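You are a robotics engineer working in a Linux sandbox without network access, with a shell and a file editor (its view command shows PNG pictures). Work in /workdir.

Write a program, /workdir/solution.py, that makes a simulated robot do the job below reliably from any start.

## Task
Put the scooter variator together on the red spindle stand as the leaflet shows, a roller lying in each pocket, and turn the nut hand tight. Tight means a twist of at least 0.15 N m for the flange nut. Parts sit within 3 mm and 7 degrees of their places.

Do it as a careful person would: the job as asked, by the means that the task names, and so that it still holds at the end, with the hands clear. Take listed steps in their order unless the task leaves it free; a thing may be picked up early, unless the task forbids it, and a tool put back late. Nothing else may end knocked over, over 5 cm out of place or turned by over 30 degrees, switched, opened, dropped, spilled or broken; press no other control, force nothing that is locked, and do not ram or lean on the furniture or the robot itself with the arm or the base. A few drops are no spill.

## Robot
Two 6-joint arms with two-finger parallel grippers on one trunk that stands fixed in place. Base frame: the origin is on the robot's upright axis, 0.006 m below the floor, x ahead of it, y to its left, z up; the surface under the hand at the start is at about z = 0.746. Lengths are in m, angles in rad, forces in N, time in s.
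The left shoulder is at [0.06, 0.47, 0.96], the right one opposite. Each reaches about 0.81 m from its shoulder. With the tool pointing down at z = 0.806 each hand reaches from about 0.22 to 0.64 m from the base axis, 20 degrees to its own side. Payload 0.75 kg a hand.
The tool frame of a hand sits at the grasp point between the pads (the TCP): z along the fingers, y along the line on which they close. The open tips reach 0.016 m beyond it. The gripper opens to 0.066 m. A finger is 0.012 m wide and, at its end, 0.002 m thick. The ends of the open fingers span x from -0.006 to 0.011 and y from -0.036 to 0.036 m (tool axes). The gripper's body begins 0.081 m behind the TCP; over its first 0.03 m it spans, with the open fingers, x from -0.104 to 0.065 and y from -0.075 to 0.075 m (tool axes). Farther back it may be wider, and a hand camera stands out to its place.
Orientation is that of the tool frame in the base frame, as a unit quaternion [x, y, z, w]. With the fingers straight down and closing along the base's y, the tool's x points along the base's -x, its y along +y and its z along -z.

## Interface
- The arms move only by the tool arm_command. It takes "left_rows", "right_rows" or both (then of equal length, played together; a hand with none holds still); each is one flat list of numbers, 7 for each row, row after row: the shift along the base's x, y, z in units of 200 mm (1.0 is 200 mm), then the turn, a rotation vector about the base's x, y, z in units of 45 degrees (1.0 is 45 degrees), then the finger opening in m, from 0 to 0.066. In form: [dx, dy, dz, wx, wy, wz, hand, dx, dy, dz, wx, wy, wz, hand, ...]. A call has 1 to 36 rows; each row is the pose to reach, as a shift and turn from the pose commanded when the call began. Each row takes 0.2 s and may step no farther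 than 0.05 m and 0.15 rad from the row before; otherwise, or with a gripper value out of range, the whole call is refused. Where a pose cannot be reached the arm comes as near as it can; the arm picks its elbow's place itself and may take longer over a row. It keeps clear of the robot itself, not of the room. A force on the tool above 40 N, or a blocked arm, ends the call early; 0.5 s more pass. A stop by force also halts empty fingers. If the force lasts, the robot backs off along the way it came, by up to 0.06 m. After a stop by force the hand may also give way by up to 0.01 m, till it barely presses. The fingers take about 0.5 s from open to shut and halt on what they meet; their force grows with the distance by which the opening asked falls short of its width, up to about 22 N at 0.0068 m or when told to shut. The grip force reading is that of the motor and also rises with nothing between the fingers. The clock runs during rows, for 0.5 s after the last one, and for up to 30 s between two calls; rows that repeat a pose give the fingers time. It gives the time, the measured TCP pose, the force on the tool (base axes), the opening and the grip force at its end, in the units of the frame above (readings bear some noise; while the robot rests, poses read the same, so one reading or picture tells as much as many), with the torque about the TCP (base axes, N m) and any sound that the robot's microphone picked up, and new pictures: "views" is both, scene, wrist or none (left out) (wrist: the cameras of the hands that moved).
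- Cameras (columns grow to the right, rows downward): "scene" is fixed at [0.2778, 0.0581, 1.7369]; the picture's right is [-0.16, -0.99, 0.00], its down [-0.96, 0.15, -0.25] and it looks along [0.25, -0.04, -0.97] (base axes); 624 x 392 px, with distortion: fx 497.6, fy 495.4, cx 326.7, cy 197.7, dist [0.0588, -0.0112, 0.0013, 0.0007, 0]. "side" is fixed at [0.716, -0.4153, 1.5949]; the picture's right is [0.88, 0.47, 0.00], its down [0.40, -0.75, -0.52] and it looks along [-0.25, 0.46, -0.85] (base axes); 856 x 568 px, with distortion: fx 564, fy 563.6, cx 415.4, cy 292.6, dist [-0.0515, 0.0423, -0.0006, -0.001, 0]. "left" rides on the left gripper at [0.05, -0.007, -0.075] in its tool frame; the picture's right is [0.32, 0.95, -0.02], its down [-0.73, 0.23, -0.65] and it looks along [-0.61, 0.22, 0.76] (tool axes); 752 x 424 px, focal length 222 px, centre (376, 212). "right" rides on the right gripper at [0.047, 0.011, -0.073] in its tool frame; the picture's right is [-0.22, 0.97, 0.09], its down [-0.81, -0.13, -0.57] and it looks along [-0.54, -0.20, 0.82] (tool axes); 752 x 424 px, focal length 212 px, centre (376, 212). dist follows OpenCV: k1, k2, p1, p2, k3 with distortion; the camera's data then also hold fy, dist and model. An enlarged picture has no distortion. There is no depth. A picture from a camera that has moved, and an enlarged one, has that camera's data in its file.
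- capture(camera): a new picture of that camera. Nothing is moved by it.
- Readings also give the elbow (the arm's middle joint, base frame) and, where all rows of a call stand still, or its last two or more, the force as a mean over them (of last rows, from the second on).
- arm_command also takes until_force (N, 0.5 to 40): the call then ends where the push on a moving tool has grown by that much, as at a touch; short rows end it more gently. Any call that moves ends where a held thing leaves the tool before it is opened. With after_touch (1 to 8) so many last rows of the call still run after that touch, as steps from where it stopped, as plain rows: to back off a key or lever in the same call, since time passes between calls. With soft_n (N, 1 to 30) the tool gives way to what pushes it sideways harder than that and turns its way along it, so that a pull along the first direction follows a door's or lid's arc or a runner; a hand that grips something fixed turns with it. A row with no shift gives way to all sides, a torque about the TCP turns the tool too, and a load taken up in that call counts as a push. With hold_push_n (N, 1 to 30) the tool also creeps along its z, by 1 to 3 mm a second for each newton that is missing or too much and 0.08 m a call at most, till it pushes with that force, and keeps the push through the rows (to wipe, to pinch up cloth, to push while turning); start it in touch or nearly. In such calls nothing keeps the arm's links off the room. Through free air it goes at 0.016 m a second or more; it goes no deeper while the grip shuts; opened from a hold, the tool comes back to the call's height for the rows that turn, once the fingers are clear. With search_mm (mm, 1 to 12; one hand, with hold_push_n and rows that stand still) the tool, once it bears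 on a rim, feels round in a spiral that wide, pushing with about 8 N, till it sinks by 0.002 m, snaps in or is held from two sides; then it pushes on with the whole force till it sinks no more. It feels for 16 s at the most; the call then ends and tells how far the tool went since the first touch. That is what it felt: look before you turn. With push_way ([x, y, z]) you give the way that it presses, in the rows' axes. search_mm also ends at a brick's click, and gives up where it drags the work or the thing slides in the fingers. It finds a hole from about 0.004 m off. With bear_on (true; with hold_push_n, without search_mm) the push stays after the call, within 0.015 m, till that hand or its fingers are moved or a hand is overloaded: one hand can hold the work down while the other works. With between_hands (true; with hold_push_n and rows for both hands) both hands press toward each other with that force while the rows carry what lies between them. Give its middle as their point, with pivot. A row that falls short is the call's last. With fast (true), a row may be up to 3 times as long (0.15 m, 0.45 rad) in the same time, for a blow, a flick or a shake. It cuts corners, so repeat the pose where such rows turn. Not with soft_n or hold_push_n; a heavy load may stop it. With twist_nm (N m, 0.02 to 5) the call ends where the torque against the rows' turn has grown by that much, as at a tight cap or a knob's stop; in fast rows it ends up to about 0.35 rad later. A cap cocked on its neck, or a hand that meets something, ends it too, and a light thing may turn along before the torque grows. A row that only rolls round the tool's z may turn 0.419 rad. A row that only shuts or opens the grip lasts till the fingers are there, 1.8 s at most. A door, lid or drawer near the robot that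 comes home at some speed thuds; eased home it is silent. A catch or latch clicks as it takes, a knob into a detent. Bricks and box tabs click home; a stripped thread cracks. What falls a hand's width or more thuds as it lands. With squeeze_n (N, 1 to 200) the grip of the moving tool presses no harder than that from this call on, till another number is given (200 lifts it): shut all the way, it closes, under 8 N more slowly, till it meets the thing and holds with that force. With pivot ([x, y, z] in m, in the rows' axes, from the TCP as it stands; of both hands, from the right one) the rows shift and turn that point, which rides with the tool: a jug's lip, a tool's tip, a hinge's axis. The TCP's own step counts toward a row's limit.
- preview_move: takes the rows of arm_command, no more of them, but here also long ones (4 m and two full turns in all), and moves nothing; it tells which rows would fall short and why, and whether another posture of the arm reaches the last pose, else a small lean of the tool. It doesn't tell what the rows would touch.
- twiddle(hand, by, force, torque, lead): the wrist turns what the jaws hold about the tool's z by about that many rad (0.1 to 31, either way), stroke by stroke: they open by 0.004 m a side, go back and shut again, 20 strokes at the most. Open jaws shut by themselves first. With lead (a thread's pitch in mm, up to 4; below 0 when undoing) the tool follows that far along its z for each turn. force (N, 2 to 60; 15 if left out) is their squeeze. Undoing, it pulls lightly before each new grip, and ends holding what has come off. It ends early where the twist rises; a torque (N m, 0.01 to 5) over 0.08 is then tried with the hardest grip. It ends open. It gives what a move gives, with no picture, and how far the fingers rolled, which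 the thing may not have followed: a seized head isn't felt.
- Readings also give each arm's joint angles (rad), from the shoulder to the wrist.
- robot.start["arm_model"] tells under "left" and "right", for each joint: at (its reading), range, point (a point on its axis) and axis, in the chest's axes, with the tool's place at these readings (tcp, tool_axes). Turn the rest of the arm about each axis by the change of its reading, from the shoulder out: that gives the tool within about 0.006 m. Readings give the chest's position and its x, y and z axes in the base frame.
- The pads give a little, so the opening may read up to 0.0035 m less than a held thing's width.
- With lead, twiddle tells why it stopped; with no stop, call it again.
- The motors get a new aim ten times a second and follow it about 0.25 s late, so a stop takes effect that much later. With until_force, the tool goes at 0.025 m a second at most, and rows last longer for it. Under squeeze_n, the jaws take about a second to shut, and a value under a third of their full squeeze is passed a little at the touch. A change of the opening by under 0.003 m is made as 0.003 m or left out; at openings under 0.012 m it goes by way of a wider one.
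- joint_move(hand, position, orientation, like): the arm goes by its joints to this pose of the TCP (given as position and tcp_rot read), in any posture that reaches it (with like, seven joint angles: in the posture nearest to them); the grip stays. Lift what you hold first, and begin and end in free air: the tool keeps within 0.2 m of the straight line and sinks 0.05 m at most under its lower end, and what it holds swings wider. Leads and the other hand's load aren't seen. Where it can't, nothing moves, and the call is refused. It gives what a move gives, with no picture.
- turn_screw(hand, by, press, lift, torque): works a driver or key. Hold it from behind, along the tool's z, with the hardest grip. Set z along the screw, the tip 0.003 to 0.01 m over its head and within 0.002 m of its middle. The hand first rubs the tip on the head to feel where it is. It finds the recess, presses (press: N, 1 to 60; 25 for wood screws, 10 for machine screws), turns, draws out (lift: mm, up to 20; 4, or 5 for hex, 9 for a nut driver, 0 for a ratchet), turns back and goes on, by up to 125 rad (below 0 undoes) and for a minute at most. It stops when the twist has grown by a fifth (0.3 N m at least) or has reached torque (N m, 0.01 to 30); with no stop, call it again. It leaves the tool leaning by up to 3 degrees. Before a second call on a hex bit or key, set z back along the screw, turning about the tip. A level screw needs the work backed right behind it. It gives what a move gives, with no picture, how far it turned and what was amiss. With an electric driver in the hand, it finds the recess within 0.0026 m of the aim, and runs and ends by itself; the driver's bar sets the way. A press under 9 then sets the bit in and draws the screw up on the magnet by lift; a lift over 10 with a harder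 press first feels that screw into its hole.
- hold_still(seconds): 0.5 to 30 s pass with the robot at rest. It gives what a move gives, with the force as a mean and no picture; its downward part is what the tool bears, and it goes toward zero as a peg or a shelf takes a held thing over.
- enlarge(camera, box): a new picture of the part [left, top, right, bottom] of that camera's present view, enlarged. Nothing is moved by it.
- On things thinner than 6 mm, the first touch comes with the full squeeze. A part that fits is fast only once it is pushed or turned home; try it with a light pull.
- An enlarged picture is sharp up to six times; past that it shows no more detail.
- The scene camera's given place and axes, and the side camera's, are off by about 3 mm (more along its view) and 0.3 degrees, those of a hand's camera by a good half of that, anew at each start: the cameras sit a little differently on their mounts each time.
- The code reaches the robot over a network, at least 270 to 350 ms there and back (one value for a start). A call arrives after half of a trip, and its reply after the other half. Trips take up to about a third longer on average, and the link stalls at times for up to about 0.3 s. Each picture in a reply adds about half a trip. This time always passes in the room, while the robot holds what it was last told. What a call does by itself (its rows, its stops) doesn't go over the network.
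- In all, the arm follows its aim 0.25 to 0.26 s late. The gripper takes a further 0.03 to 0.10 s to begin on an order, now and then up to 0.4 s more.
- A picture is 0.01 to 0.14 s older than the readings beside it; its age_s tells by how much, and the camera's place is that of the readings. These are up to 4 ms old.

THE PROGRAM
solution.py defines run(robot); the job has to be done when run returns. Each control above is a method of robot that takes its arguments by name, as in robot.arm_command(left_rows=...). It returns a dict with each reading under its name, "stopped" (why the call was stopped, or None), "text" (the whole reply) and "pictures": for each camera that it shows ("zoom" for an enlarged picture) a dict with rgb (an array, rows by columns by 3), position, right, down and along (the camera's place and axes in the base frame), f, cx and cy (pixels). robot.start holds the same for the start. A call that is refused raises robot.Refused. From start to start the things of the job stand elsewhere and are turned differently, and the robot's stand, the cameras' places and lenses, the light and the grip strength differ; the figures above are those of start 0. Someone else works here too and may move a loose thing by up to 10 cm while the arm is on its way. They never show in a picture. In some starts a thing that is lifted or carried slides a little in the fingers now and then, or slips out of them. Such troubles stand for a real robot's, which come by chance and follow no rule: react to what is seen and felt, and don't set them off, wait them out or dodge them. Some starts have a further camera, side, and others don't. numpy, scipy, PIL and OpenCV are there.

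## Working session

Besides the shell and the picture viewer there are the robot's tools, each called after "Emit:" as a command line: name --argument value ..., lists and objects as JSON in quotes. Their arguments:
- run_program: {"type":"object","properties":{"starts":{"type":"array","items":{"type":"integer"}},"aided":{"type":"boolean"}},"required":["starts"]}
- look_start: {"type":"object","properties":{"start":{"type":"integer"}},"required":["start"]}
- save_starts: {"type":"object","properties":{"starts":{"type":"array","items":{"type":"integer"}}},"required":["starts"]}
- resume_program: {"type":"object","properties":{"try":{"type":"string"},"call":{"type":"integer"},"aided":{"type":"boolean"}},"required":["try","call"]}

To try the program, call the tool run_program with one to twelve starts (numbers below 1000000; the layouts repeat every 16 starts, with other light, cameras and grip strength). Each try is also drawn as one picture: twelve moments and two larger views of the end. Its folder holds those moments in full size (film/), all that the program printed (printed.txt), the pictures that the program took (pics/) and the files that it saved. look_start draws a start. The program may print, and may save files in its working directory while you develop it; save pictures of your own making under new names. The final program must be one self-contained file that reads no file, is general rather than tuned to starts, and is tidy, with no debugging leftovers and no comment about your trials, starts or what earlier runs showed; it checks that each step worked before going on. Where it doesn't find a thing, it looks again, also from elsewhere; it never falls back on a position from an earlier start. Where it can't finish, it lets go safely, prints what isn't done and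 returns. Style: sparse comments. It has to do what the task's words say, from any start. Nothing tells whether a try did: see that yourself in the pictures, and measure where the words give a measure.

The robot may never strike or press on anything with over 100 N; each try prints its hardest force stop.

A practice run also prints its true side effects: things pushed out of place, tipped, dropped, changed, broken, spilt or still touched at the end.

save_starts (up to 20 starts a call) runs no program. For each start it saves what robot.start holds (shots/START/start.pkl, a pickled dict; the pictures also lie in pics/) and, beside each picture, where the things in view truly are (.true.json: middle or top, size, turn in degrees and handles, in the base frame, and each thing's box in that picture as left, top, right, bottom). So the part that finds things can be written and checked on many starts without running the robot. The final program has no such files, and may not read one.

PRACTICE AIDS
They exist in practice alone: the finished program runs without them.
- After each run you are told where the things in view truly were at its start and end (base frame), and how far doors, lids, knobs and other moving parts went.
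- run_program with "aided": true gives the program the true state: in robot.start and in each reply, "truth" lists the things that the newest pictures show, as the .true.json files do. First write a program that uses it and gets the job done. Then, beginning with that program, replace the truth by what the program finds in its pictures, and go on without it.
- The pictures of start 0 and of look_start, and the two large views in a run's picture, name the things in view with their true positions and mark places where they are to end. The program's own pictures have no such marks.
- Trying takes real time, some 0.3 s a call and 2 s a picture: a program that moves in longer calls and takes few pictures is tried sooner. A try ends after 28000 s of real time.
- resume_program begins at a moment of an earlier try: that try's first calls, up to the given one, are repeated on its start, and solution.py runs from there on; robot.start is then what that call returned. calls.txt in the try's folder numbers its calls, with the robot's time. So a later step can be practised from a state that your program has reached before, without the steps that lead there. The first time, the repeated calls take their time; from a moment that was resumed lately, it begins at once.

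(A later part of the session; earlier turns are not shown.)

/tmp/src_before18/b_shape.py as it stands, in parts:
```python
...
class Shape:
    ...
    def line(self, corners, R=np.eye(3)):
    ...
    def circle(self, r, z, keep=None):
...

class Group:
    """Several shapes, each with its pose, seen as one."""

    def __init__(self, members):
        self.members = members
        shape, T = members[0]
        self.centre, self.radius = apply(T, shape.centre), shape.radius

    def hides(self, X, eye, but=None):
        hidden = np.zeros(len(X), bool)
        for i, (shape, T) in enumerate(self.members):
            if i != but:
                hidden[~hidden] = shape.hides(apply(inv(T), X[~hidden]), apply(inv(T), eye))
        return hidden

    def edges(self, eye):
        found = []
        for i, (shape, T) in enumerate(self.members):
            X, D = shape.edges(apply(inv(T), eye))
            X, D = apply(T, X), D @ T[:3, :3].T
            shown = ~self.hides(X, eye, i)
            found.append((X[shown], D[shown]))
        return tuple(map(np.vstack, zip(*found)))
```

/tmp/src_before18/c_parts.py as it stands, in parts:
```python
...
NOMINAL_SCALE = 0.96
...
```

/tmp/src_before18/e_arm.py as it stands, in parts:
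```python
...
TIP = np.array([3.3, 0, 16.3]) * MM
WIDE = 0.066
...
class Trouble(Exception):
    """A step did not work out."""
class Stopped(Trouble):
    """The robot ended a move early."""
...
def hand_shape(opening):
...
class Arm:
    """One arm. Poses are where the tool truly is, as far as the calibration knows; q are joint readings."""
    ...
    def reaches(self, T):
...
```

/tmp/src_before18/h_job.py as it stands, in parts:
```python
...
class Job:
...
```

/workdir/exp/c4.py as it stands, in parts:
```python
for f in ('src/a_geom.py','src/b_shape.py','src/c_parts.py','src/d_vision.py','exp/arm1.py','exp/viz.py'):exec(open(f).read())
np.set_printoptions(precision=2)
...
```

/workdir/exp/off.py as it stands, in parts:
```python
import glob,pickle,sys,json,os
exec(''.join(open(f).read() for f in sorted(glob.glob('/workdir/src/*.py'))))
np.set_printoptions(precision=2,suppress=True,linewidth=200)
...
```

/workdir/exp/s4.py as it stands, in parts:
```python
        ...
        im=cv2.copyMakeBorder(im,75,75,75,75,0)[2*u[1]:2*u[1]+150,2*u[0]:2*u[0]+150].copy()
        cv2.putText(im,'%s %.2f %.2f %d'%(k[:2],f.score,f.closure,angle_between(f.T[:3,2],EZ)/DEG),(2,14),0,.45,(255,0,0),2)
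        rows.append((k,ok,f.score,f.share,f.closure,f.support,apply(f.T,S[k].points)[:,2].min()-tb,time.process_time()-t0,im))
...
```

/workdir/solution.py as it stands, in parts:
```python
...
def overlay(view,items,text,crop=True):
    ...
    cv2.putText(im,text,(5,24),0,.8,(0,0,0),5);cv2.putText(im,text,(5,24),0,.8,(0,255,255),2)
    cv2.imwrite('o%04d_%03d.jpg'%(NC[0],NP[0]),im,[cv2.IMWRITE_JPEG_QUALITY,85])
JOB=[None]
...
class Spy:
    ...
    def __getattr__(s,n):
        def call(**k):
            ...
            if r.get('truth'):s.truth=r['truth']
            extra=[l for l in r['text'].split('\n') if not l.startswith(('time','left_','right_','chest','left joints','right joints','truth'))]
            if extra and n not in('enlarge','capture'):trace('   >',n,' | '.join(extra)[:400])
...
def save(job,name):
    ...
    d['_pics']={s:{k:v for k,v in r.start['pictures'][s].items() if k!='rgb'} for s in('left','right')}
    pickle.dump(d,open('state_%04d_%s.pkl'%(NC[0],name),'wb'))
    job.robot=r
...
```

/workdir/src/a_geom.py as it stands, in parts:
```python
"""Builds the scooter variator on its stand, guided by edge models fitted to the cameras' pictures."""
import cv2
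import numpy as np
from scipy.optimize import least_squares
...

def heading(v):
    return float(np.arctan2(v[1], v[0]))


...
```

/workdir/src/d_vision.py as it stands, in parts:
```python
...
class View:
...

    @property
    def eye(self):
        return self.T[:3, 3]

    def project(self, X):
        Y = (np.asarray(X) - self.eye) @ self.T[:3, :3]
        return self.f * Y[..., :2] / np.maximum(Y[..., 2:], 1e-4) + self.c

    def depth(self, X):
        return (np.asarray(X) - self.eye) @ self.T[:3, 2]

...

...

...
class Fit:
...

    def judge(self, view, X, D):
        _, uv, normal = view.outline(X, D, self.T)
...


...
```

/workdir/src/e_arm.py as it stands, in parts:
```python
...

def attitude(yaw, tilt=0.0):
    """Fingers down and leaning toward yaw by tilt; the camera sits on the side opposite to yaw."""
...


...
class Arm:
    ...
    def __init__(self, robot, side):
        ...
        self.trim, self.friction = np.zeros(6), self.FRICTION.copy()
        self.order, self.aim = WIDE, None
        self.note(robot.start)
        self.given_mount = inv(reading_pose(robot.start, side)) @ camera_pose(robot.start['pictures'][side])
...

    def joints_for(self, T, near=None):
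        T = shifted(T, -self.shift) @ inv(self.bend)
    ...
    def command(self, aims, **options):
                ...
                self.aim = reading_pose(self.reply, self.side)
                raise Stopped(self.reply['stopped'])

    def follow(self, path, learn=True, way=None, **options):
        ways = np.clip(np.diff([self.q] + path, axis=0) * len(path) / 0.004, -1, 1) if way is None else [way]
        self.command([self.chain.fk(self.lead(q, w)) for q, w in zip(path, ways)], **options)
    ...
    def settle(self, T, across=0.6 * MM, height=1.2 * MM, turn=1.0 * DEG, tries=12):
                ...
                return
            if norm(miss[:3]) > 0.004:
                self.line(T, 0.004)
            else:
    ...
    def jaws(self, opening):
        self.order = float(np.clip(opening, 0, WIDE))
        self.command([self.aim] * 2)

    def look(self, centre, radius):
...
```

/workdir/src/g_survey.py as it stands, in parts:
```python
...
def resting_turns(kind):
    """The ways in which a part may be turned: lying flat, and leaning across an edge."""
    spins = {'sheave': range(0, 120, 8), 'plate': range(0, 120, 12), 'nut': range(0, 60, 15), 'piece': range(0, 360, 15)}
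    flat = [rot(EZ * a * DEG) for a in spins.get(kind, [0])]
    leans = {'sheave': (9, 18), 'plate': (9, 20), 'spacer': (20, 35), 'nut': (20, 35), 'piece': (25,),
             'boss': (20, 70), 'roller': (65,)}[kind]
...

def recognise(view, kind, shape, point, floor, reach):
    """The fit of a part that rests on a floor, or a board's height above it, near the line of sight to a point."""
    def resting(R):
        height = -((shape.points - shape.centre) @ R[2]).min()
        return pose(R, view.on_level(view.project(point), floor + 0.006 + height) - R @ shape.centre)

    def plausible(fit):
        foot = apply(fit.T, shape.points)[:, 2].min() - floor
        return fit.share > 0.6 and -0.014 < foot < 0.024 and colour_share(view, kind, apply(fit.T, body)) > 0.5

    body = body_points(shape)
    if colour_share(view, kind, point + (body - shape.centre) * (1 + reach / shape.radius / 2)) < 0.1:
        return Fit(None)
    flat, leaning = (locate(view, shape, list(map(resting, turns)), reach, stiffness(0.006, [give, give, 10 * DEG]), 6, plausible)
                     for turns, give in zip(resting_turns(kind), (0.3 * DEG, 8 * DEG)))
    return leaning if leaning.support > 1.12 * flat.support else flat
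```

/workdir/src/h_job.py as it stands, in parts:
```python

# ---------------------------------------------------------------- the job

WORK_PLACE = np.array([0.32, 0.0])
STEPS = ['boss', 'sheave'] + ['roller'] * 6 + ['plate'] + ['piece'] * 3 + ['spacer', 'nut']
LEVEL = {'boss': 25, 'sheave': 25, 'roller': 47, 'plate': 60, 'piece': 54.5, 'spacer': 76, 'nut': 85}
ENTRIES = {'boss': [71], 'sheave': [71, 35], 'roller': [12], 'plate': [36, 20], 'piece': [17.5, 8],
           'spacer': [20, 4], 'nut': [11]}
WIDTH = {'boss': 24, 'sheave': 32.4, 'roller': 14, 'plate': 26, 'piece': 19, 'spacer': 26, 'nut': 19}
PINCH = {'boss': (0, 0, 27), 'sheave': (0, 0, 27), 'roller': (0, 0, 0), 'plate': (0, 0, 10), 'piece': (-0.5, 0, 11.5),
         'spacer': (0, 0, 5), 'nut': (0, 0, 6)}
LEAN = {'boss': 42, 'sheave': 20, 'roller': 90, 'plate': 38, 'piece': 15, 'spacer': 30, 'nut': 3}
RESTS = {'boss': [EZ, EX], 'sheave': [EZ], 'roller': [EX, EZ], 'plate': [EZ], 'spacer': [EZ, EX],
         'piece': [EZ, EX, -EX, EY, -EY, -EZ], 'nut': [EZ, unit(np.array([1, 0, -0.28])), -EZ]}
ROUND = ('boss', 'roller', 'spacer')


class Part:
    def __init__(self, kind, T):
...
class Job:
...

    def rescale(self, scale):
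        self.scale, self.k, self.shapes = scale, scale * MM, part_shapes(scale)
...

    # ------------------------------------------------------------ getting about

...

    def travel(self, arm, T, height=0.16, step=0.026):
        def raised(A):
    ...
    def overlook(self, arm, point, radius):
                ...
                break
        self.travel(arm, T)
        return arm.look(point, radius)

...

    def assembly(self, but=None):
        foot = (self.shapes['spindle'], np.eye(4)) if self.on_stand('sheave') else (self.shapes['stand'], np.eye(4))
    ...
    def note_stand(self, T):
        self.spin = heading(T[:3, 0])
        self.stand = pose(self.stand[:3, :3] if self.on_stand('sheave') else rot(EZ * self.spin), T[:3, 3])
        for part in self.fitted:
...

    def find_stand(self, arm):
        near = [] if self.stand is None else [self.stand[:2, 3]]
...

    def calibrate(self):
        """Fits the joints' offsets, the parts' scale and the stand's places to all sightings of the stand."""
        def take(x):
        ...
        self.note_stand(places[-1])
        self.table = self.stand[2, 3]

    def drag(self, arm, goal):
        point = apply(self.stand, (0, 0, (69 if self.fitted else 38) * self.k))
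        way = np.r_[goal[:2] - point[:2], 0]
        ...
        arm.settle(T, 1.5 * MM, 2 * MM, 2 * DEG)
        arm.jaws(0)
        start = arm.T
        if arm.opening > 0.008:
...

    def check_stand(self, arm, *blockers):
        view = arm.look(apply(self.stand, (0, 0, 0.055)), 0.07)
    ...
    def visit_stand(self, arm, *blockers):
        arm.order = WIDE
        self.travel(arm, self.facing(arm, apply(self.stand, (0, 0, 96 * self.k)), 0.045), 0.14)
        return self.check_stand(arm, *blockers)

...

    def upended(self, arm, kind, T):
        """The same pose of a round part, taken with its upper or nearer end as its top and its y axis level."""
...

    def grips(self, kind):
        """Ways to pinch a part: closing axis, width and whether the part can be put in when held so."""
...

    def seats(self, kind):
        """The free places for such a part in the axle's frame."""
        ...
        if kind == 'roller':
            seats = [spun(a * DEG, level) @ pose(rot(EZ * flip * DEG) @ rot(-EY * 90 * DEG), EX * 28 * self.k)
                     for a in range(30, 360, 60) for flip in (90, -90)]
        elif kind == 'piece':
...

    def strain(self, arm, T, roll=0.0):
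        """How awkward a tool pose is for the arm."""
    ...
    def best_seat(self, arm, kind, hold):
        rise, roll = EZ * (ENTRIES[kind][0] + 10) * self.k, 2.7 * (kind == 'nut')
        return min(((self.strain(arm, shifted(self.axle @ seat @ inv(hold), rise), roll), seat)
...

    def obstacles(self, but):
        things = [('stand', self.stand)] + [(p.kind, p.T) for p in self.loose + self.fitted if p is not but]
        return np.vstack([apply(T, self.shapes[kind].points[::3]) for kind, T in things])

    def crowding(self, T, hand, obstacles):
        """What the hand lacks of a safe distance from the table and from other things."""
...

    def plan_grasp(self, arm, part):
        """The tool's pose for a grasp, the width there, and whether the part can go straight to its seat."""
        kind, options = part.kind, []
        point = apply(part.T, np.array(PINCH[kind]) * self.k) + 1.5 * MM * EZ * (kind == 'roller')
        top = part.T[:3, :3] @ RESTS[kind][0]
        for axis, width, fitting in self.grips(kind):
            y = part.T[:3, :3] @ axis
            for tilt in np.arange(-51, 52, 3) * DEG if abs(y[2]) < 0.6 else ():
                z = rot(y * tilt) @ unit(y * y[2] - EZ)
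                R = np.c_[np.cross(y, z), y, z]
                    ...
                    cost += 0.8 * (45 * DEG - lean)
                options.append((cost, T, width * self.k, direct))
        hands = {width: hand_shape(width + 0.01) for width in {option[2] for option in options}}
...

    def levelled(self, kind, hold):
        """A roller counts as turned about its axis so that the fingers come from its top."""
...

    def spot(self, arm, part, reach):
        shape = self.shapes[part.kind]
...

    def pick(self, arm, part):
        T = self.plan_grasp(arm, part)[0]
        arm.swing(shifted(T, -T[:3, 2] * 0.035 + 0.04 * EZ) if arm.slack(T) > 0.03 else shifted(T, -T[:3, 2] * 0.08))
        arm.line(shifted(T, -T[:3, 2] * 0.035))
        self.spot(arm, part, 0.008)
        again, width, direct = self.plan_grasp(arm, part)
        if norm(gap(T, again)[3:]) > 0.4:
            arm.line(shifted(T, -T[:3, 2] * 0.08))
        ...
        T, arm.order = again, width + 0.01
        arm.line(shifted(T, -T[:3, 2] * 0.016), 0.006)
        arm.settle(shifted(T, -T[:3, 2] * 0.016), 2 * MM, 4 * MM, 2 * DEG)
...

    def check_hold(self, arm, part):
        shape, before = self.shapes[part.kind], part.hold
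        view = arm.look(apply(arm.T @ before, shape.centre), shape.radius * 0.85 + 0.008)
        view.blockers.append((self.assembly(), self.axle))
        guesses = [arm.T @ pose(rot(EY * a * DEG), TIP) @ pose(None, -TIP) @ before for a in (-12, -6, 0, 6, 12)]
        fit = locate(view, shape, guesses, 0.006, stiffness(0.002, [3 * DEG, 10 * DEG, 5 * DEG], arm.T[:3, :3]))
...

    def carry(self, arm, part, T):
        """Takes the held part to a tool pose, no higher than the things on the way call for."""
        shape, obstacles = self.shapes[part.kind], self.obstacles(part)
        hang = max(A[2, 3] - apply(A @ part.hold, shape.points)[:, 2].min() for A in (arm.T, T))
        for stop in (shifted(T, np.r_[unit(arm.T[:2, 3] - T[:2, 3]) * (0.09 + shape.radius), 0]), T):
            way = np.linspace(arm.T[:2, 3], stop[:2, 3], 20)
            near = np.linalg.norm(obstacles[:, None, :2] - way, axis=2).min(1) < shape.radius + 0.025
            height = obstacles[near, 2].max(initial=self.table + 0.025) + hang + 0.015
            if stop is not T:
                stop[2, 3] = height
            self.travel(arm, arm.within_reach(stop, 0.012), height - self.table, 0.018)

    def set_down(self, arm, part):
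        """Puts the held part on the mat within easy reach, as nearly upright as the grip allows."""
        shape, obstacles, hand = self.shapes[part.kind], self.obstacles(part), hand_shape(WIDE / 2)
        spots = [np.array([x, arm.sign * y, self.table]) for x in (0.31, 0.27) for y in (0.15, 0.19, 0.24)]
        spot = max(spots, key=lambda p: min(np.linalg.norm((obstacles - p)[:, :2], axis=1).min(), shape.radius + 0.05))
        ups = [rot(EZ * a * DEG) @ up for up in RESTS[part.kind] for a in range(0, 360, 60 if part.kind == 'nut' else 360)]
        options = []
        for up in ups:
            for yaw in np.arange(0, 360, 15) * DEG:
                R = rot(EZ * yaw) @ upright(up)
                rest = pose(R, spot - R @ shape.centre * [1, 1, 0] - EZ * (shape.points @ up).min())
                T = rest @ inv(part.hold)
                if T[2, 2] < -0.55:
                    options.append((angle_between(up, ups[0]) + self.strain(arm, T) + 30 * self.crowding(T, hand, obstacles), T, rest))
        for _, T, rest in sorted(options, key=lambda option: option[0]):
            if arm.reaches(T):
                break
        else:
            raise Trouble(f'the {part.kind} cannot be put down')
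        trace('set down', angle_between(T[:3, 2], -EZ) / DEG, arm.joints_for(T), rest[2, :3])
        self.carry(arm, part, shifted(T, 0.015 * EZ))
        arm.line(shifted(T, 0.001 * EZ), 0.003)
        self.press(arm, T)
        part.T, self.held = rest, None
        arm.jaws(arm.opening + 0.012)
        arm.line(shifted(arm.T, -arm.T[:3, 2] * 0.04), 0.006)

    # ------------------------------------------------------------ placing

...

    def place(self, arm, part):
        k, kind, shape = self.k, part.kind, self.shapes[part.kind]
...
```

View /workdir/pics/a.png

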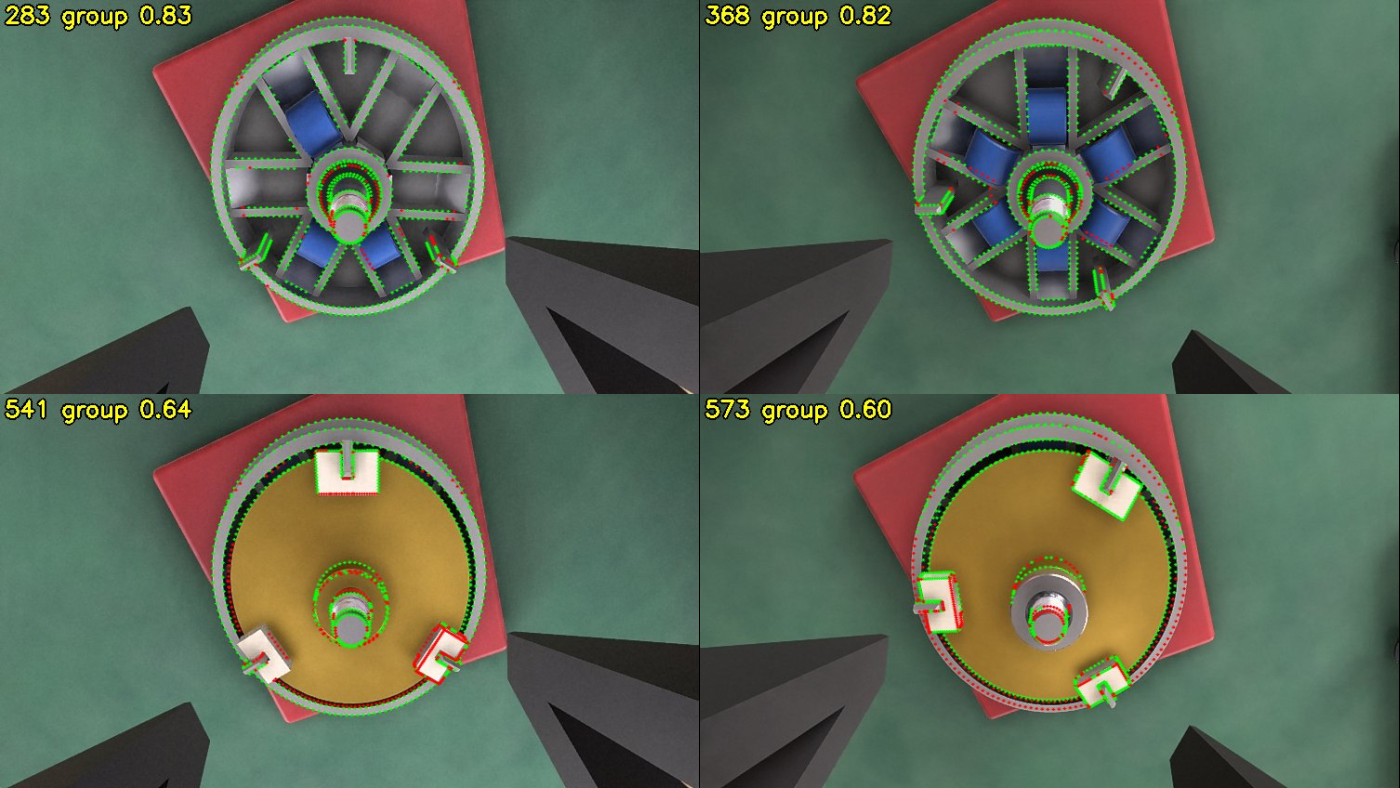

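```bash
cd /workdir && grep -v "locate\|settled" runs/017_start4/trace.txt | cut -c1-170 | head -44; grep " cal " runs/014_start{4,6}/trace.txt | cut -d' ' -f3 | tr '\n' ' '; grep -h "   >" runs/01[345]*/trace.txt | cut -d' ' -f5- | sed 's/[0-9.]\+/N/g' | sort | uniq -c | sort -rn | head -12 | cut -c1-260
```

```text
599 pressed nut [ 0.3  0.4 90.4] q5 2.736 [0.9, -2.3, 8.4] [0.27, 0.2, -0.03] 0.0167 33.3
601 rolled nut [-0.1  0.1 89.2] q5 -2.500 [-3.3, 5.1, 4.4] [-0.01, -0.07, 0.03] 0.0167 32.9
605 [ 0.3  0.7 89.6]
616 shut nut [ 0.3  0.4 89.1] q5 2.746 [-4.0, 7.1, 0.1] [-0.19, -0.14, -0.02] 0.0167 33.1
618 rolled nut [-0.3  0.3 88.2] q5 -2.480 [-3.6, 5.8, -1.3] [-0.15, -0.12, -0.01] 0.0167 32.9
622 [ 0.2  0.5 88.7]
624 shut nut [ 0.   0.8 89.3] q5 2.754 [-0.2, 0.9, 0.5] [-0.03, -0.14, -0.06] 0.0167 33.4
626 rolled nut [-0.5  0.4 88.6] q5 -2.470 [-2.2, 3.4, -2.7] [0.08, -0.02, 0.01] 0.0167 33.1
630 [-0.3  0.6 87.6]
634 shut nut [-0.1  1.9 86. ] q5 2.771 [-4.0, 4.6, 3.5] [-0.03, -0.03, -0.02] 0.0167 32.9
636 rolled nut [-1.5  0.8 84.9] q5 -2.450 [-5.1, 7.0, 0.2] [-0.22, -0.01, 0.04] 0.0167 32.8
640 [-0.3  0.8 86.4]
650 shut nut [-0.4  1.7 83.9] q5 2.783 [1.4, -2.7, 3.1] [0.32, 0.07, -0.03] 0.0167 32.4
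652 rolled nut [-1.5  0.7 83. ] q5 -2.448 [-0.9, 1.5, 1.3] [-0.04, -0.18, 0.01] 0.0167 33
656 [-0.2  0.7 85.6]
662 shut nut [-0.6  1.9 84.3] q5 2.796 [-4.6, 7.5, -1.4] [-0.21, -0.21, -0.02] 0.0167 32.9
664 rolled nut [-3.2  1.5 83.3] q5 -2.435 [1.7, -3.6, 0.1] [-0.14, -0.1, 0.07] 0.0167 32.6
668 [-1.9  1.2 84.4]
671 shut nut [-2.   1.2 86.5] q5 2.802 [1.1, -1.0, -4.1] [-0.04, -0.21, 0.01] 0.0167 33.8
672    > arm_command stopped in row 12 (left hand): the torque grew by the amount asked; the commanded pose is now the measured one
672 stopped nut [-2.1  1.4 86.3] q5 1.242 [1.3, -1.1, -0.5] [0.12, 0.02, -0.2] 0.0167 33.3
673 [-2.4  1.2 84.8]
674 more nut [-2.1  1.4 86.3] q5 1.248 [1.1, -1.1, 0.4] [0.09, 0.09, 0.08] 0.0167 33
675 more nut [-2.1  1.4 86.3] q5 1.240 [1.2, -1.1, 0.3] [0.2, 0.05, 0.18] 0.0167 32.8
676 more nut [-2.1  1.3 86.3] q5 1.219 [0.5, -2.0, 0.2] [0.12, -0.04, 0.19] 0.0167 32.4
677 more nut [-2.1  1.3 86.3] q5 1.201 [0.5, -1.8, -0.2] [0.16, -0.02, 0.19] 0.0167 33.2
678 more nut [-2.1  1.3 86.3] q5 1.183 [0.1, -1.3, -0.8] [0.13, 0.0, 0.18] 0.0167 33.2
679 more nut [-2.1  1.3 86.3] q5 1.167 [0.3, -0.5, 0.0] [0.12, -0.08, 0.18] 0.0167 32.8
680 more nut [-2.1  1.3 86.3] q5 1.149 [-0.4, 0.3, 0.0] [0.04, -0.11, 0.22] 0.0167 32.7
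681 more nut [-2.1  1.3 86.3] q5 1.131 [-0.8, -0.9, -0.4] [-0.04, -0.12, 0.23] 0.0167 33
682 more nut [-2.1  1.3 86.3] q5 1.113 [-0.4, 0.3, 0.8] [0.03, -0.11, 0.21] 0.0167 33.2
683 more nut [-2.1  1.3 86.3] q5 1.090 [-0.1, -1.5, 0.1] [0.15, -0.03, 0.26] 0.0167 33.3
684 more nut [-2.2  1.3 86.3] q5 1.067 [-2.5, 3.2, -0.3] [0.13, -0.06, 0.21] 0.0167 33.2
685 more nut [-2.2  1.3 86.3] q5 1.051 [0.0, 0.0, 0.3] [0.1, -0.03, 0.24] 0.0167 33.3
686 more nut [-2.1  1.3 86.3] q5 1.035 [0.1, -0.8, 0.5] [0.19, 0.07, 0.29] 0.0167 33.3
687 more nut [-2.2  1.3 86.3] q5 1.016 [0.0, -1.0, -0.8] [0.17, 0.01, 0.26] 0.0167 32.7
688 more nut [-2.2  1.1 86.4] q5 0.992 [0.9, -1.2, 0.8] [0.12, 0.04, 0.33] 0.0167 33.3
689 more nut [-2.2  1.2 86.3] q5 0.980 [0.9, -1.5, 0.0] [0.1, 0.02, 0.36] 0.0167 33.1
690 more nut [-2.2  1.2 86.3] q5 0.959 [0.6, -0.7, 1.3] [0.07, 0.05, 0.33] 0.0167 32.3
691 more nut [-2.2  1.2 86.3] q5 0.941 [0.1, -0.6, -0.6] [-0.05, -0.05, 0.31] 0.0169 33.7
692 more nut [-2.2  1.1 86.4] q5 0.922 [3.6, -6.8, 0.7] [0.3, 0.05, 0.4] 0.0169 33.5
693 more nut [-2.4  1.2 86.4] q5 0.896 [-1.5, 1.8, 0.3] [0.25, -0.03, 0.37] 0.0169 33.1
694 more nut [-2.4  1.2 86.4] q5 0.883 [0.5, -2.0, 0.2] [0.23, -0.01, 0.39] 0.0169 33.2
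695 more nut [-2.5  1.2 86.4] q5 0.861 [0.0, 0.0, 0.7] [0.07, -0.1, 0.42] 0.0169 33.1
2.183 2.82 3.5 5.221 6.656 6.984 8.652 9.186 11.78 12.09 12.21 13.97 14.29 0.07014 1.156 5.794 8.227 10.76 14.78 16.89 19.92 20.93 21.38 21.9 22.01 24.44 25.19       1 > arm_command stopped in row N (left hand): the held thing left the tool; the commanded pose is now the measured one
```

```bash
cd /workdir && export OMP_NUM_THREADS=1 OPENBLAS_NUM_THREADS=1 && python3 - <<'E'
exec(open('exp/ed.py').read())
old=open('src/h_job.py').read()
def cut(a,b):i=old.index(a);return old[i:old.index(b,i+1)]
open('src/c_parts.py','a').write('''

COUNTS = {'boss': 1, 'sheave': 1, 'roller': 6, 'plate': 1, 'piece': 3, 'spacer': 1, 'nut': 1}   # in the leaflet's order
LARGE = ('sheave', 'plate')
ROUND = ('boss', 'roller', 'spacer')
# Height of each seat on the stand, and the heights above it at which the part has to enter something.
LEVEL = {'boss': 25, 'sheave': 25, 'roller': 47, 'plate': 57.7, 'piece': 52.2, 'spacer': 73.7, 'nut': 82.7}
ENTRIES = {'boss': [71], 'sheave': [71, 35], 'roller': [12], 'plate': [38.3, 22.3], 'piece': [19.3, 8],
           'spacer': [22.3, 6.3], 'nut': [13.3]}
# Where the fingertips pinch a part, how wide it is there and how far (degrees) the fingers may lean as it goes in.
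PINCH = {'boss': (0, 0, 27), 'sheave': (0, 0, 27), 'roller': (0, 0, 0), 'plate': (0, 0, 10), 'piece': (-0.5, 0, 11.5),
         'spacer': (0, 0, 5), 'nut': (0, 0, 6)}
WIDTH = {'boss': 24, 'sheave': 32.4, 'roller': 14, 'plate': 26, 'piece': 19, 'spacer': 26, 'nut': 19}
LEAN = {'boss': 42, 'sheave': 20, 'roller': 20, 'plate': 38, 'piece': 15, 'spacer': 30, 'nut': 3}
# The part's own directions that can point up at rest, the one for fitting first, and its distinct turns about that.
RESTS = {'boss': [EZ, EX], 'sheave': [EZ], 'roller': [EX, EZ], 'plate': [EZ], 'spacer': [EZ, EX],
         'piece': [EZ, EX, -EX, EY, -EY, -EZ], 'nut': [EZ, unit(np.array([1, 0, -0.28])), -EZ]}
SPINS = {'boss': [0], 'sheave': range(0, 120, 8), 'roller': [0], 'plate': range(0, 120, 12),
         'piece': range(0, 360, 15), 'spacer': [0], 'nut': range(0, 60, 15)}
PITCH = 1.25 * MM
''')
sub('src/g_survey.py','''    spins = {'sheave': range(0, 120, 8), 'plate': range(0, 120, 12), 'nut': range(0, 60, 15), 'piece': range(0, 360, 15)}
    flat = [rot(EZ * a * DEG) for a in spins.get(kind, [0])]
    leans = {'sheave': (9, 18), 'plate': (9, 20),''','''    flat = [rot(EZ * a * DEG) for a in SPINS[kind]]
    leans = {'sheave': (9, 18, 30), 'plate': (9, 20, 35),''')
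between('src/g_survey.py','def recognise',None,'''def recognise(view, kind, shape, point, floor, reach):
    """The fit of a part that rests on a floor, or a board's height above it, near the line of sight to a point."""
    def resting(R):
        height = -((shape.points - shape.centre) @ R[2]).min()
        return pose(R, view.on_level(view.project(point), floor + 0.006 + height) - R @ shape.centre)

    def plausible(fit):
        foot = apply(fit.T, shape.points)[:, 2].min() - floor
        return fit.share > 0.45 and -0.014 < foot < 0.024 and colour_share(view, kind, apply(fit.T, body)) > 0.5

    def best(turns, give):
        return locate(view, shape, list(map(resting, turns)), reach, stiffness(0.006, [give, give, 10 * DEG]), 6, plausible)

    body = body_points(shape)
    if colour_share(view, kind, point + (body - shape.centre) * (1 + reach / shape.radius / 2)) < 0.1:
        return Fit(None)
    flat_turns, leaning_turns = resting_turns(kind)
    flat = best(flat_turns, 0.3 * DEG)
    if flat.quality > 1.45:
        return flat
    leaning = best(leaning_turns, 8 * DEG)
    return leaning if leaning.support > 1.12 * flat.support else flat


def silhouette(view, X, margin):
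    """The mask of the points' hull in the picture, grown by a margin (m)."""
    mask = np.zeros((view.h, view.w), np.uint8)
    hull = cv2.convexHull(np.rint(view.project(X)).astype(np.int32))
    cv2.fillConvexPoly(mask, hull, 1)
    cv2.polylines(mask, [hull], True, 1, int(2 * margin * view.f / view.depth(X[0])) + 1)
    return mask > 0
''')
sub('src/d_vision.py','''    def judge(self''','''    @property
    def quality(self):
        return self.score + self.closure

    def judge(self''')
between('src/b_shape.py','class Group',None,'''class Group:
    """Several shapes, each with its pose, seen as one. Veils hide edges but show none."""

    def __init__(self, members, veils=()):
        self.members, self.veils = members, list(veils)
        shape, T = members[0]
        self.centre, self.radius = apply(T, shape.centre), shape.radius

    def hides(self, X, eye, but=None):
        hidden = np.zeros(len(X), bool)
        for i, (shape, T) in enumerate(self.members + self.veils):
            if i != but:
                hidden[~hidden] = shape.hides(apply(inv(T), X[~hidden]), apply(inv(T), eye))
        return hidden

    def edges(self, eye):
        found = []
        for i, (shape, T) in enumerate(self.members):
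            X, D = shape.edges(apply(inv(T), eye))
            X, D = apply(T, X), D @ T[:3, :3].T
            shown = ~self.hides(X, eye, i)
            found.append((X[shown], D[shown]))
        return tuple(map(np.vstack, zip(*found)))
''')
sub('src/e_arm.py','''def attitude(''','''class Defeat(Exception):
    """The job cannot be finished."""


def attitude(''')
sub('src/e_arm.py','''        self.order, self.aim = WIDE, None
''','''        self.order, self.grip, self.aim = WIDE, 0.0, None
''')
sub('src/e_arm.py','''                raise Stopped(self.reply['stopped'])
''','''                raise Stopped(self.reply['stopped'])
            if self.grip and not self.holding:
                raise Trouble('the fingers have lost their hold')
''')
sub('src/e_arm.py','''    def joints_for(''','''    @property
    def holding(self):
        return self.grip > 0 and abs(self.opening - self.grip) < 0.0035

    @property
    def twist(self):
        """The torque with which the tool turns what it holds about its z."""
        return -float(self.T[:3, 2] @ self.reply[self.side + '_moment'])

    def joints_for(''')
sub('src/e_arm.py','''            if norm(miss[:3]) > 0.004:
''','''            if norm(miss[:3]) > 0.004 or norm(miss[3:]) > 5 * DEG:
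''')
sub('src/e_arm.py','''        self.order = float(np.clip(opening, 0, WIDE))
        self.command([self.aim] * 2)
''','''        self.order, self.grip = float(np.clip(opening, 0, WIDE)), 0.0
        self.command([self.aim] * 2)

    def roll(self, angle, pitch=0.0, **options):
        angles = np.linspace(0, angle, int(abs(angle) / 0.14) + 3)[1:]
        self.command([self.aim @ spun(a, pitch * a / (2 * np.pi)) for a in angles], **options)
''')
sub('src/a_geom.py','''def heading(v):''','''def apart(a, b):
    """The distance of two points as seen from above."""
    return norm(a[:2] - b[:2])


def heading(v):''')

bench='''

# ---------------------------------------------------------------- the bench

WORK_PLACE = np.array([0.32, 0.0])   # both hands reach the spindle from straight above here
PLINTH = np.array([(x, y, z) for x, z in ((0.19, 0.03), (0.19, 0.06), (0.19, 0.095), (0.15, 0.095), (0.11, 0.095))
                   for y in np.arange(-0.5, 0.5, 0.01)])   # the robot's own base, over the table
LIKELY, SURE = 0.95, 1.2   # qualities of a fit


class Part:
    def __init__(self, kind, T, quality=SURE, seat=None):
        self.kind, self.T, self.quality, self.seat = kind, T, quality, seat
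        self.hold = None


class Bench:
    """What is known of the stand and the parts, and the ways to look at them."""

    def __init__(self, robot):
        self.robot = robot
        self.arms = [Arm(robot, 'left'), Arm(robot, 'right')]
        self.arm, self.witness = self.arms[0], None
        self.rescale(NOMINAL_SCALE)
        self.stand, self.spin, self.table = None, 0.0, 0.746
        self.sightings, self.stand_places, self.calibrated = [], [], []
        self.loose, self.fitted, self.tour = [], [], []

'''+cut('    def rescale','    # ------------------------------------------------------------ getting about')+'''    def lying_about(self, kind):
        return [part for part in self.loose if part.kind == kind]

    def undone(self):
        return [kind for kind, count in COUNTS.items() if len(self.on_stand(kind)) < count]

    def missing(self, kind):
        return sum(part.kind == kind and part.quality >= SURE for part in self.loose + self.fitted) < COUNTS[kind]

'''+cut('    # ------------------------------------------------------------ getting about','    def travel')+'''    def switch(self, arm):
        if arm is not self.arm:
            self.park(self.arm)
            self.arm = arm
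        return arm

    def arm_for(self, point):
        """Gives the turn to the arm that gets at a point more easily."""
        if abs(point[1]) < 0.07 and apart(point, self.arm.chain.shoulder) < 0.58:
            return self.arm
        return self.switch(min(self.arms, key=lambda arm: apart(point, arm.chain.shoulder)))

'''+cut('    def travel','    def assembly').replace('''        self.travel(arm, T)
        return arm.look''','''        arm.order = WIDE
        self.travel(arm, arm.within_reach(T))
        return arm.look''')+'''    def assembly(self, veil=None):
        """The stand with its parts; a large part that may or may not be on it is named as the veil."""
        foot = self.shapes['spindle' if self.on_stand('sheave') else 'stand']
        veils = [(self.shapes[veil], spun(0, LEVEL[veil] * self.k))] if veil in LARGE else []
        return Group([(foot, np.eye(4))] + [(self.shapes[p.kind], p.seat) for p in self.fitted if p.kind != 'roller'], veils)

    def past_stand(self, view):
        """The same view, for things that the stand may hide in part."""
        view.blockers = view.blockers + [(self.assembly(), self.axle)]
        return view

    def note_stand(self, T):
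        self.spin, self.witness = heading(T[:3, 0]), self.arm
'''+cut('        self.stand = pose(self.stand[:3, :3] if','    def find_stand')+'''    def find_stand(self, arm, veil=None):
        near = [] if self.stand is None else [self.stand[:2, 3]]
        for x, y in near + [(0.5, 0), (0.38, 0), (0.6, 0), (0.5, 0.15), (0.5, -0.15), (0.28, 0)]:
            wide = self.overlook(arm, np.array([x, y, self.table]), 1)
            for point in red_patches(wide, self.table + 0.015)[:3]:
                view = arm.look(point + 0.015 * EZ, 0.1)
                guesses = [pose(rot(EZ * a * DEG), wide.on_level(wide.project(point), point[2] + z) - 0.015 * EZ)
                           for a in range(0, 120 if self.on_stand('sheave') else 90, 5) for z in (-0.024, 0, 0.024)]
                fit = locate(view, self.assembly(veil), guesses, 0.04, stiffness(0.03, 5 * DEG), 8)
                if fit.score > 0.55 and fit.count > 100:
                    self.note_stand(fit.T)
                    self.stand_places.append(self.stand)
                    return
        raise Trouble('the stand is nowhere to be seen')

    def sight_stand(self, arm, distance, turn=0.0, tilt=0.0):
        """Adds a sighting of the bare stand to the calibration."""
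        for _ in range(3):
            centre = apply(self.stand, (0, 0, 0.03))
            arm.order = WIDE
            self.travel(arm, self.facing(arm, centre, distance, turn, tilt))
            first = not any(seen[0] is arm for seen in self.sightings)
            view = arm.look(centre, 0.1 if first else 0.085)
            guesses = [self.stand @ spun(a * DEG, z) for a in range(-12, 13, 4) for z in (-0.01, 0, 0.01)]
            fit = locate(view, self.shapes['stand'], guesses, 0.06 if first else 0.03, stiffness(0.03, 5 * DEG))
            if fit.score > 0.55:
                seen = inv(view.T) @ fit.T
                seen[:3, 3] /= self.scale
                self.sightings.append([arm, arm.q, seen, len(self.stand_places) - 1])
                if not self.calibrate():
                    self.stand_places.append(pose(rot(EZ * heading(fit.T[:3, 0])), fit.T[:3, 3]))
                    self.sightings[-1][3] += 1
                    self.calibrate()
                return
            self.find_stand(arm)
        raise Trouble('the stand does not show clearly')

'''+cut('    def calibrate','    def drag').replace('''to all sightings of the stand."""''','''to the sightings; tells if they agree."""''').replace('''        self.table = self.stand[2, 3]
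''','''        self.table = self.stand[2, 3]
        before, self.misfit = self.misfit, 2 * result.cost
        return self.misfit < before + 25
''')+'''    def check_stand(self, arm, *blockers, veil=None, doubt=4 * MM):
        """Looks at the stand from where the hand is; what shows of it corrects its place."""
        view, model = arm.look(apply(self.stand, (0, 0, 0.055)), 0.07), self.assembly(veil)
        view.blockers += blockers
        if blockers and len(view.shown(model, self.axle)[0]) < 100:
            return view
        guesses = [self.axle @ spun(a * DEG) for a in (-6, 0, 6)]
        fit = locate(view, model, guesses, 4 * doubt, stiffness(doubt, [1.3 * doubt, 1.3 * doubt, 20 * doubt]), 3)
        if fit.score < 0.45:
            raise Trouble('the stand is not where it was')
        self.note_stand(fit.T)
        return view

    def visit_stand(self, arm, veil=None):
        for attempt in range(3):
            if attempt:
                self.find_stand(arm, veil)
            arm.order = WIDE
            self.travel(arm, self.facing(arm, apply(self.stand, (0, 0, 96 * self.k)), 0.052), 0.145)
            with suppress(Trouble):
                return self.check_stand(arm, veil=veil, doubt=(4 + 2 * attempt) * MM)
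        raise Trouble('the stand does not show clearly')

    def fetch_stand(self):
        """Pulls the stand to the work place."""
        def look():
            return self.visit_stand(arm) if self.calibrated[1:] else self.sight_stand(arm, 0.105)

        for attempt in range(8):
            if apart(self.stand[:3, 3], WORK_PLACE) < (0.015 if attempt else 0.025):
                return
            arm = self.arm_for(self.stand[:3, 3])
            if not any(seen[0] is arm for seen in self.sightings):
                self.sight_stand(arm, 0.17)
            before, goal = self.stand[:3, 3], self.next_stop(arm, WORK_PLACE)
            look()
            if apart(before, self.stand[:3, 3]) < 0.015:
                self.drag(arm, goal)
                look()
        raise Trouble('the stand does not come within reach')

    def next_stop(self, arm, goal):
        """Where to pull the stand on its way to a goal so that it keeps to the bare mat."""
        here = self.stand[:2, 3]
        if apart(here, goal) < 0.05:
            return goal
        view = self.past_stand(self.overlook(arm, np.r_[(here + goal) / 2, self.table], 0.2))
        grid = np.mgrid[-40:41, -40:41, :1].reshape(3, -1).T * 0.005 + np.r_[(here + goal) / 2, self.table + 0.003]
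        grid = grid[view.inside(view.project(grid)) & view.clear(grid) & (np.abs(apply(inv(self.stand), grid)).max(1) > 0.068)]
        r, g, _ = view.colours(grid).T
        taken = grid[(g < 1.15 * r) & (r < 1.7 * g + 10), :2]

        def scraping(stop):
            way = np.vstack([np.linspace(here, stop, 12), np.linspace(stop, goal, 12)])
            out = np.abs((taken[:, None] - way) @ self.stand[:2, :2]).max(2).min(1)
            return (np.maximum(0, 0.072 - out) ** 2).sum()

        aside = toward(heading(goal - here) + 90 * DEG)[:2]
        stops = [(0.0, goal)] + [(0.001 + 0.02 * abs(d), here + (goal - here) * share + aside * d)
                                 for share in (0, 0.3, 0.6) for d in np.arange(-8, 9, 2) * 0.01 if d]
        trace('scraping', scraping(goal), min(scraping(stop) + cost for cost, stop in stops))
        return min(stops, key=lambda stop: stop[0] + scraping(stop[1]))[1]

    def drag(self, arm, goal):
        """Pulls the stand by its spindle, with a finger behind it as nearly as the arm's reach allows."""
        point = apply(self.stand, (0, 0, (90 if self.on_stand('plate') else 69 if self.fitted else 38) * self.k))
        way = np.r_[goal[:2] - point[:2], 0]
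        options = []
        for yaw in arm.bearing(point) + np.arange(-90, 91, 5) * DEG:
            for tilt in np.arange(0, 49, 3) * DEG:
                R, skew = attitude(yaw, tilt), abs(toward(yaw) @ unit(way))
                past = toward(yaw) * 0.014 * np.sin(tilt)
                options.append((skew + 0.5 * tilt + 3 * max(0, tilt - 33 * DEG), pose(R, point + past - R @ TIP), skew))
        T, skew = cheapest(options, lambda T, _: 0 if arm.reaches(T) and arm.reaches(shifted(T, way)) else np.inf, 'stand')
        trace('drag', skew, angle_between(T[:3, 2], -EZ) / DEG, way * 1e3)
        arm.order = 0.045
        self.travel(arm, shifted(T, -T[:3, 2] * 0.09))
        arm.line(shifted(T, -T[:3, 2] * 0.02))
        arm.line(T, 0.005)
        arm.settle(T, 1.5 * MM, 2 * MM, 2 * DEG, 5)
'''+cut('''        arm.jaws(0)
        start = arm.T''','    def check_stand')+'''    # ------------------------------------------------------------ the loose parts

    def tiles(self, arm, bearings, distances):
        """Points on the table, in a zigzag of rays from the arm's shoulder."""
        points = [arm.chain.shoulder + toward(-arm.sign * bearing * DEG) * distance
                  for i, bearing in enumerate(bearings) for distance in distances[::(-1) ** i]]
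        return [np.r_[point[:2], self.table] for point in points if point[0] > 0.2]

    def plan_tour(self, near):
        """Plans two rounds of the whole table from different viewpoints, beginning near a point."""
        self.tour = []
        for bearings, distances in (((-8, 17, 42, 64), (0.23, 0.35, 0.47, 0.59, 0.71)), ((5, 30, 54), (0.29, 0.41, 0.53, 0.65))):
            points = [p for arm in self.arms for p in self.tiles(arm, bearings, distances) if p[1] * arm.sign > -0.07]
            self.tour += sorted(points, key=lambda p: apart(p, near) + 0.15 * (p[1] * near[1] < 0))

    def survey(self, arm, point, radius=0.095):
        view = self.past_stand(self.overlook(arm, point, radius))
        for large, size, most in ((True, 0.045, 4), (False, 0.012, 20)):
            kinds = [kind for kind in self.undone() if (kind in LARGE) == large]
            self.scan(arm, view, kinds, busy_spots(view, self.table + 0.018, size)[:most], self.table)
        if apart(point, self.stand[:3, 3]) < 0.14 and self.missing(self.undone()[0]):
            self.search_stand(arm, self.undone()[0])

    def search_stand(self, arm, kind):
        """Looks for a part that has fallen onto the stand."""
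        view = self.past_stand(self.overlook(arm, apply(self.stand, (0, 0, 0.03)), 0.12 if kind in LARGE else 0.09))
        grid = np.mgrid[-6:7, -6:7, :1].reshape(3, -1).T * 1.4 * min(self.shapes[kind].radius, 0.035)
        for level, extent in [(58, 0.06), (38, 0.045)] * len(self.on_stand('sheave')) + [(14, 0.085)]:
            spots = apply(self.stand, grid[np.linalg.norm(grid, axis=1) < extent] + EZ * (level + 10) * self.k)
            self.scan(arm, view, [kind], spots, self.table + level * self.k)

    def scan(self, arm, view, kinds, spots, floor):
        """Notes the parts that show at the spots of a view and again in an enlargement."""
        def likeliest(view, point):
            fits = {kind: recognise(view, kind, self.shapes[kind], point, floor, min(self.shapes[kind].radius, 0.035))
                    for kind in kinds if self.missing(kind)}
            kind = max(fits, key=lambda kind: fits[kind].quality)
            return Part(kind, fits[kind].T, fits[kind].quality)

        for spot in spots:
            if not any(map(self.missing, kinds)):
                return
            if any(p.quality >= SURE and apart(self.middle(p), spot) < self.shapes[p.kind].radius for p in self.loose):
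                continue
            part = likeliest(view, spot)
            if part.quality < 0.75:
                continue
            centre = self.middle(part)
            part = likeliest(self.past_stand(arm.look(centre, self.shapes[part.kind].radius + 0.015)), centre)
            if part.quality < LIKELY:
                continue
            rivals = [p for p in self.loose + self.fitted
                      if norm(self.middle(p) - self.middle(part)) < (0.03 if p.kind == part.kind in LARGE else 0.013)]
            trace('seen', part.kind, part.quality, self.middle(part) * 1e3, angle_between(part.T[:3, 2], EZ) / DEG, [(p.kind, round(p.quality, 2)) for p in rivals])
            if all(p in self.loose and p.quality < part.quality for p in rivals):
                self.loose = [p for p in self.loose if p not in rivals] + [part]

    def find(self, kind):
        while not self.lying_about(kind):
            if not self.tour:
                raise Defeat(f'a {kind} is nowhere to be found')
            point = self.tour.pop(0)
            self.survey(self.arm_for(point), point)
        return max(self.lying_about(kind), key=lambda p: min(p.quality, SURE) - 0.1 * apart(p.T[:3, 3], self.stand[:3, 3]))

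'''+cut('    def upended','    def grips')+'''    def note_part(self, arm, part, fit):
        if fit.score < 0.5 or fit.quality < 0.75:
            raise Trouble(f'the {part.kind} is not where it was')
        part.T = self.upended(arm, part.kind, fit.T) if part.kind in ROUND else fit.T

    def inspect(self, arm, part):
        """Sees from close by how a part lies; a doubtful one is first looked at from farther off."""
        shape = self.shapes[part.kind]
        for distance in (0.16, 0.085)[part.quality >= SURE:]:
            centre = self.middle(part)
            foot = apply(part.T, shape.points)[:, 2].min()
            floor = foot - 0.006 if apart(centre, self.stand[:3, 3]) < 0.09 else self.table
            arm.order = WIDE
            self.travel(arm, self.facing(arm, centre + 0.02 * toward(arm.bearing(centre)), distance))
            view = self.past_stand(arm.look(centre, shape.radius * 0.85 + 0.018))
            self.note_part(arm, part, recognise(view, part.kind, shape, centre, floor, 0.014))

    def spot(self, arm, part):
        shape, centre = self.shapes[part.kind], self.middle(part)
        view = self.past_stand(arm.look(centre, shape.radius * 0.85 + 0.008))
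        guesses = [shifted(part.T, unit(view.eye - centre) * d) for d in (-0.005, 0, 0.005)]
        self.note_part(arm, part, locate(view, shape, guesses, 0.008, stiffness(0.006, 10 * DEG)))

    # ------------------------------------------------------------ the fitted parts

'''+cut('    def seats','    def strain')+'''    def entered(self, kind, T):
        """The seat toward which a part in that pose has already got some of the way, if any."""
        for seat in sorted(self.seats(kind), key=lambda seat: norm(gap(self.axle @ seat, T)[3:]))[:kind != 'roller']:
            miss = gap(self.axle @ seat, T)
            if norm(miss[:2]) < 0.005 and T[2, 2] > 0.9 and miss[2] < (ENTRIES[kind][0] - 2) * self.k:
                return seat
        return None

    def take_stock(self, arm, kind):
        """Sees which parts of a kind sit in their places; those that are on the stand amiss count as loose."""
        self.fitted = [part for part in self.fitted if part.kind != kind]
        self.loose = [part for part in self.loose if apart(self.middle(part), self.stand[:3, 3]) > 0.055]
        view = self.past_stand(self.visit_stand(arm, kind))
        if kind == 'roller':
            return self.check_pockets(arm, view)
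        for seat in self.seats(kind)[:COUNTS[kind]]:
            self.check_seat(arm, view, kind, seat)

    def check_seat(self, arm, view, kind, seat):
        def plausible(fit):
            return colour_share(view, kind, apply(fit.T, body_points(shape))) > 0.4

        shape, home = self.shapes[kind], self.axle @ seat
        guesses = [home @ spun(a * DEG, rise * self.k) for rise in np.arange(0, ENTRIES[kind][0], 5)
                   for a in ([0] if kind == 'piece' else SPINS[kind])]
        rough = locate(view, shape, guesses, 0.003, stiffness([MM, MM, 3 * MM], 5 * DEG), 8, plausible)
        if rough.score < 0.5:
            return
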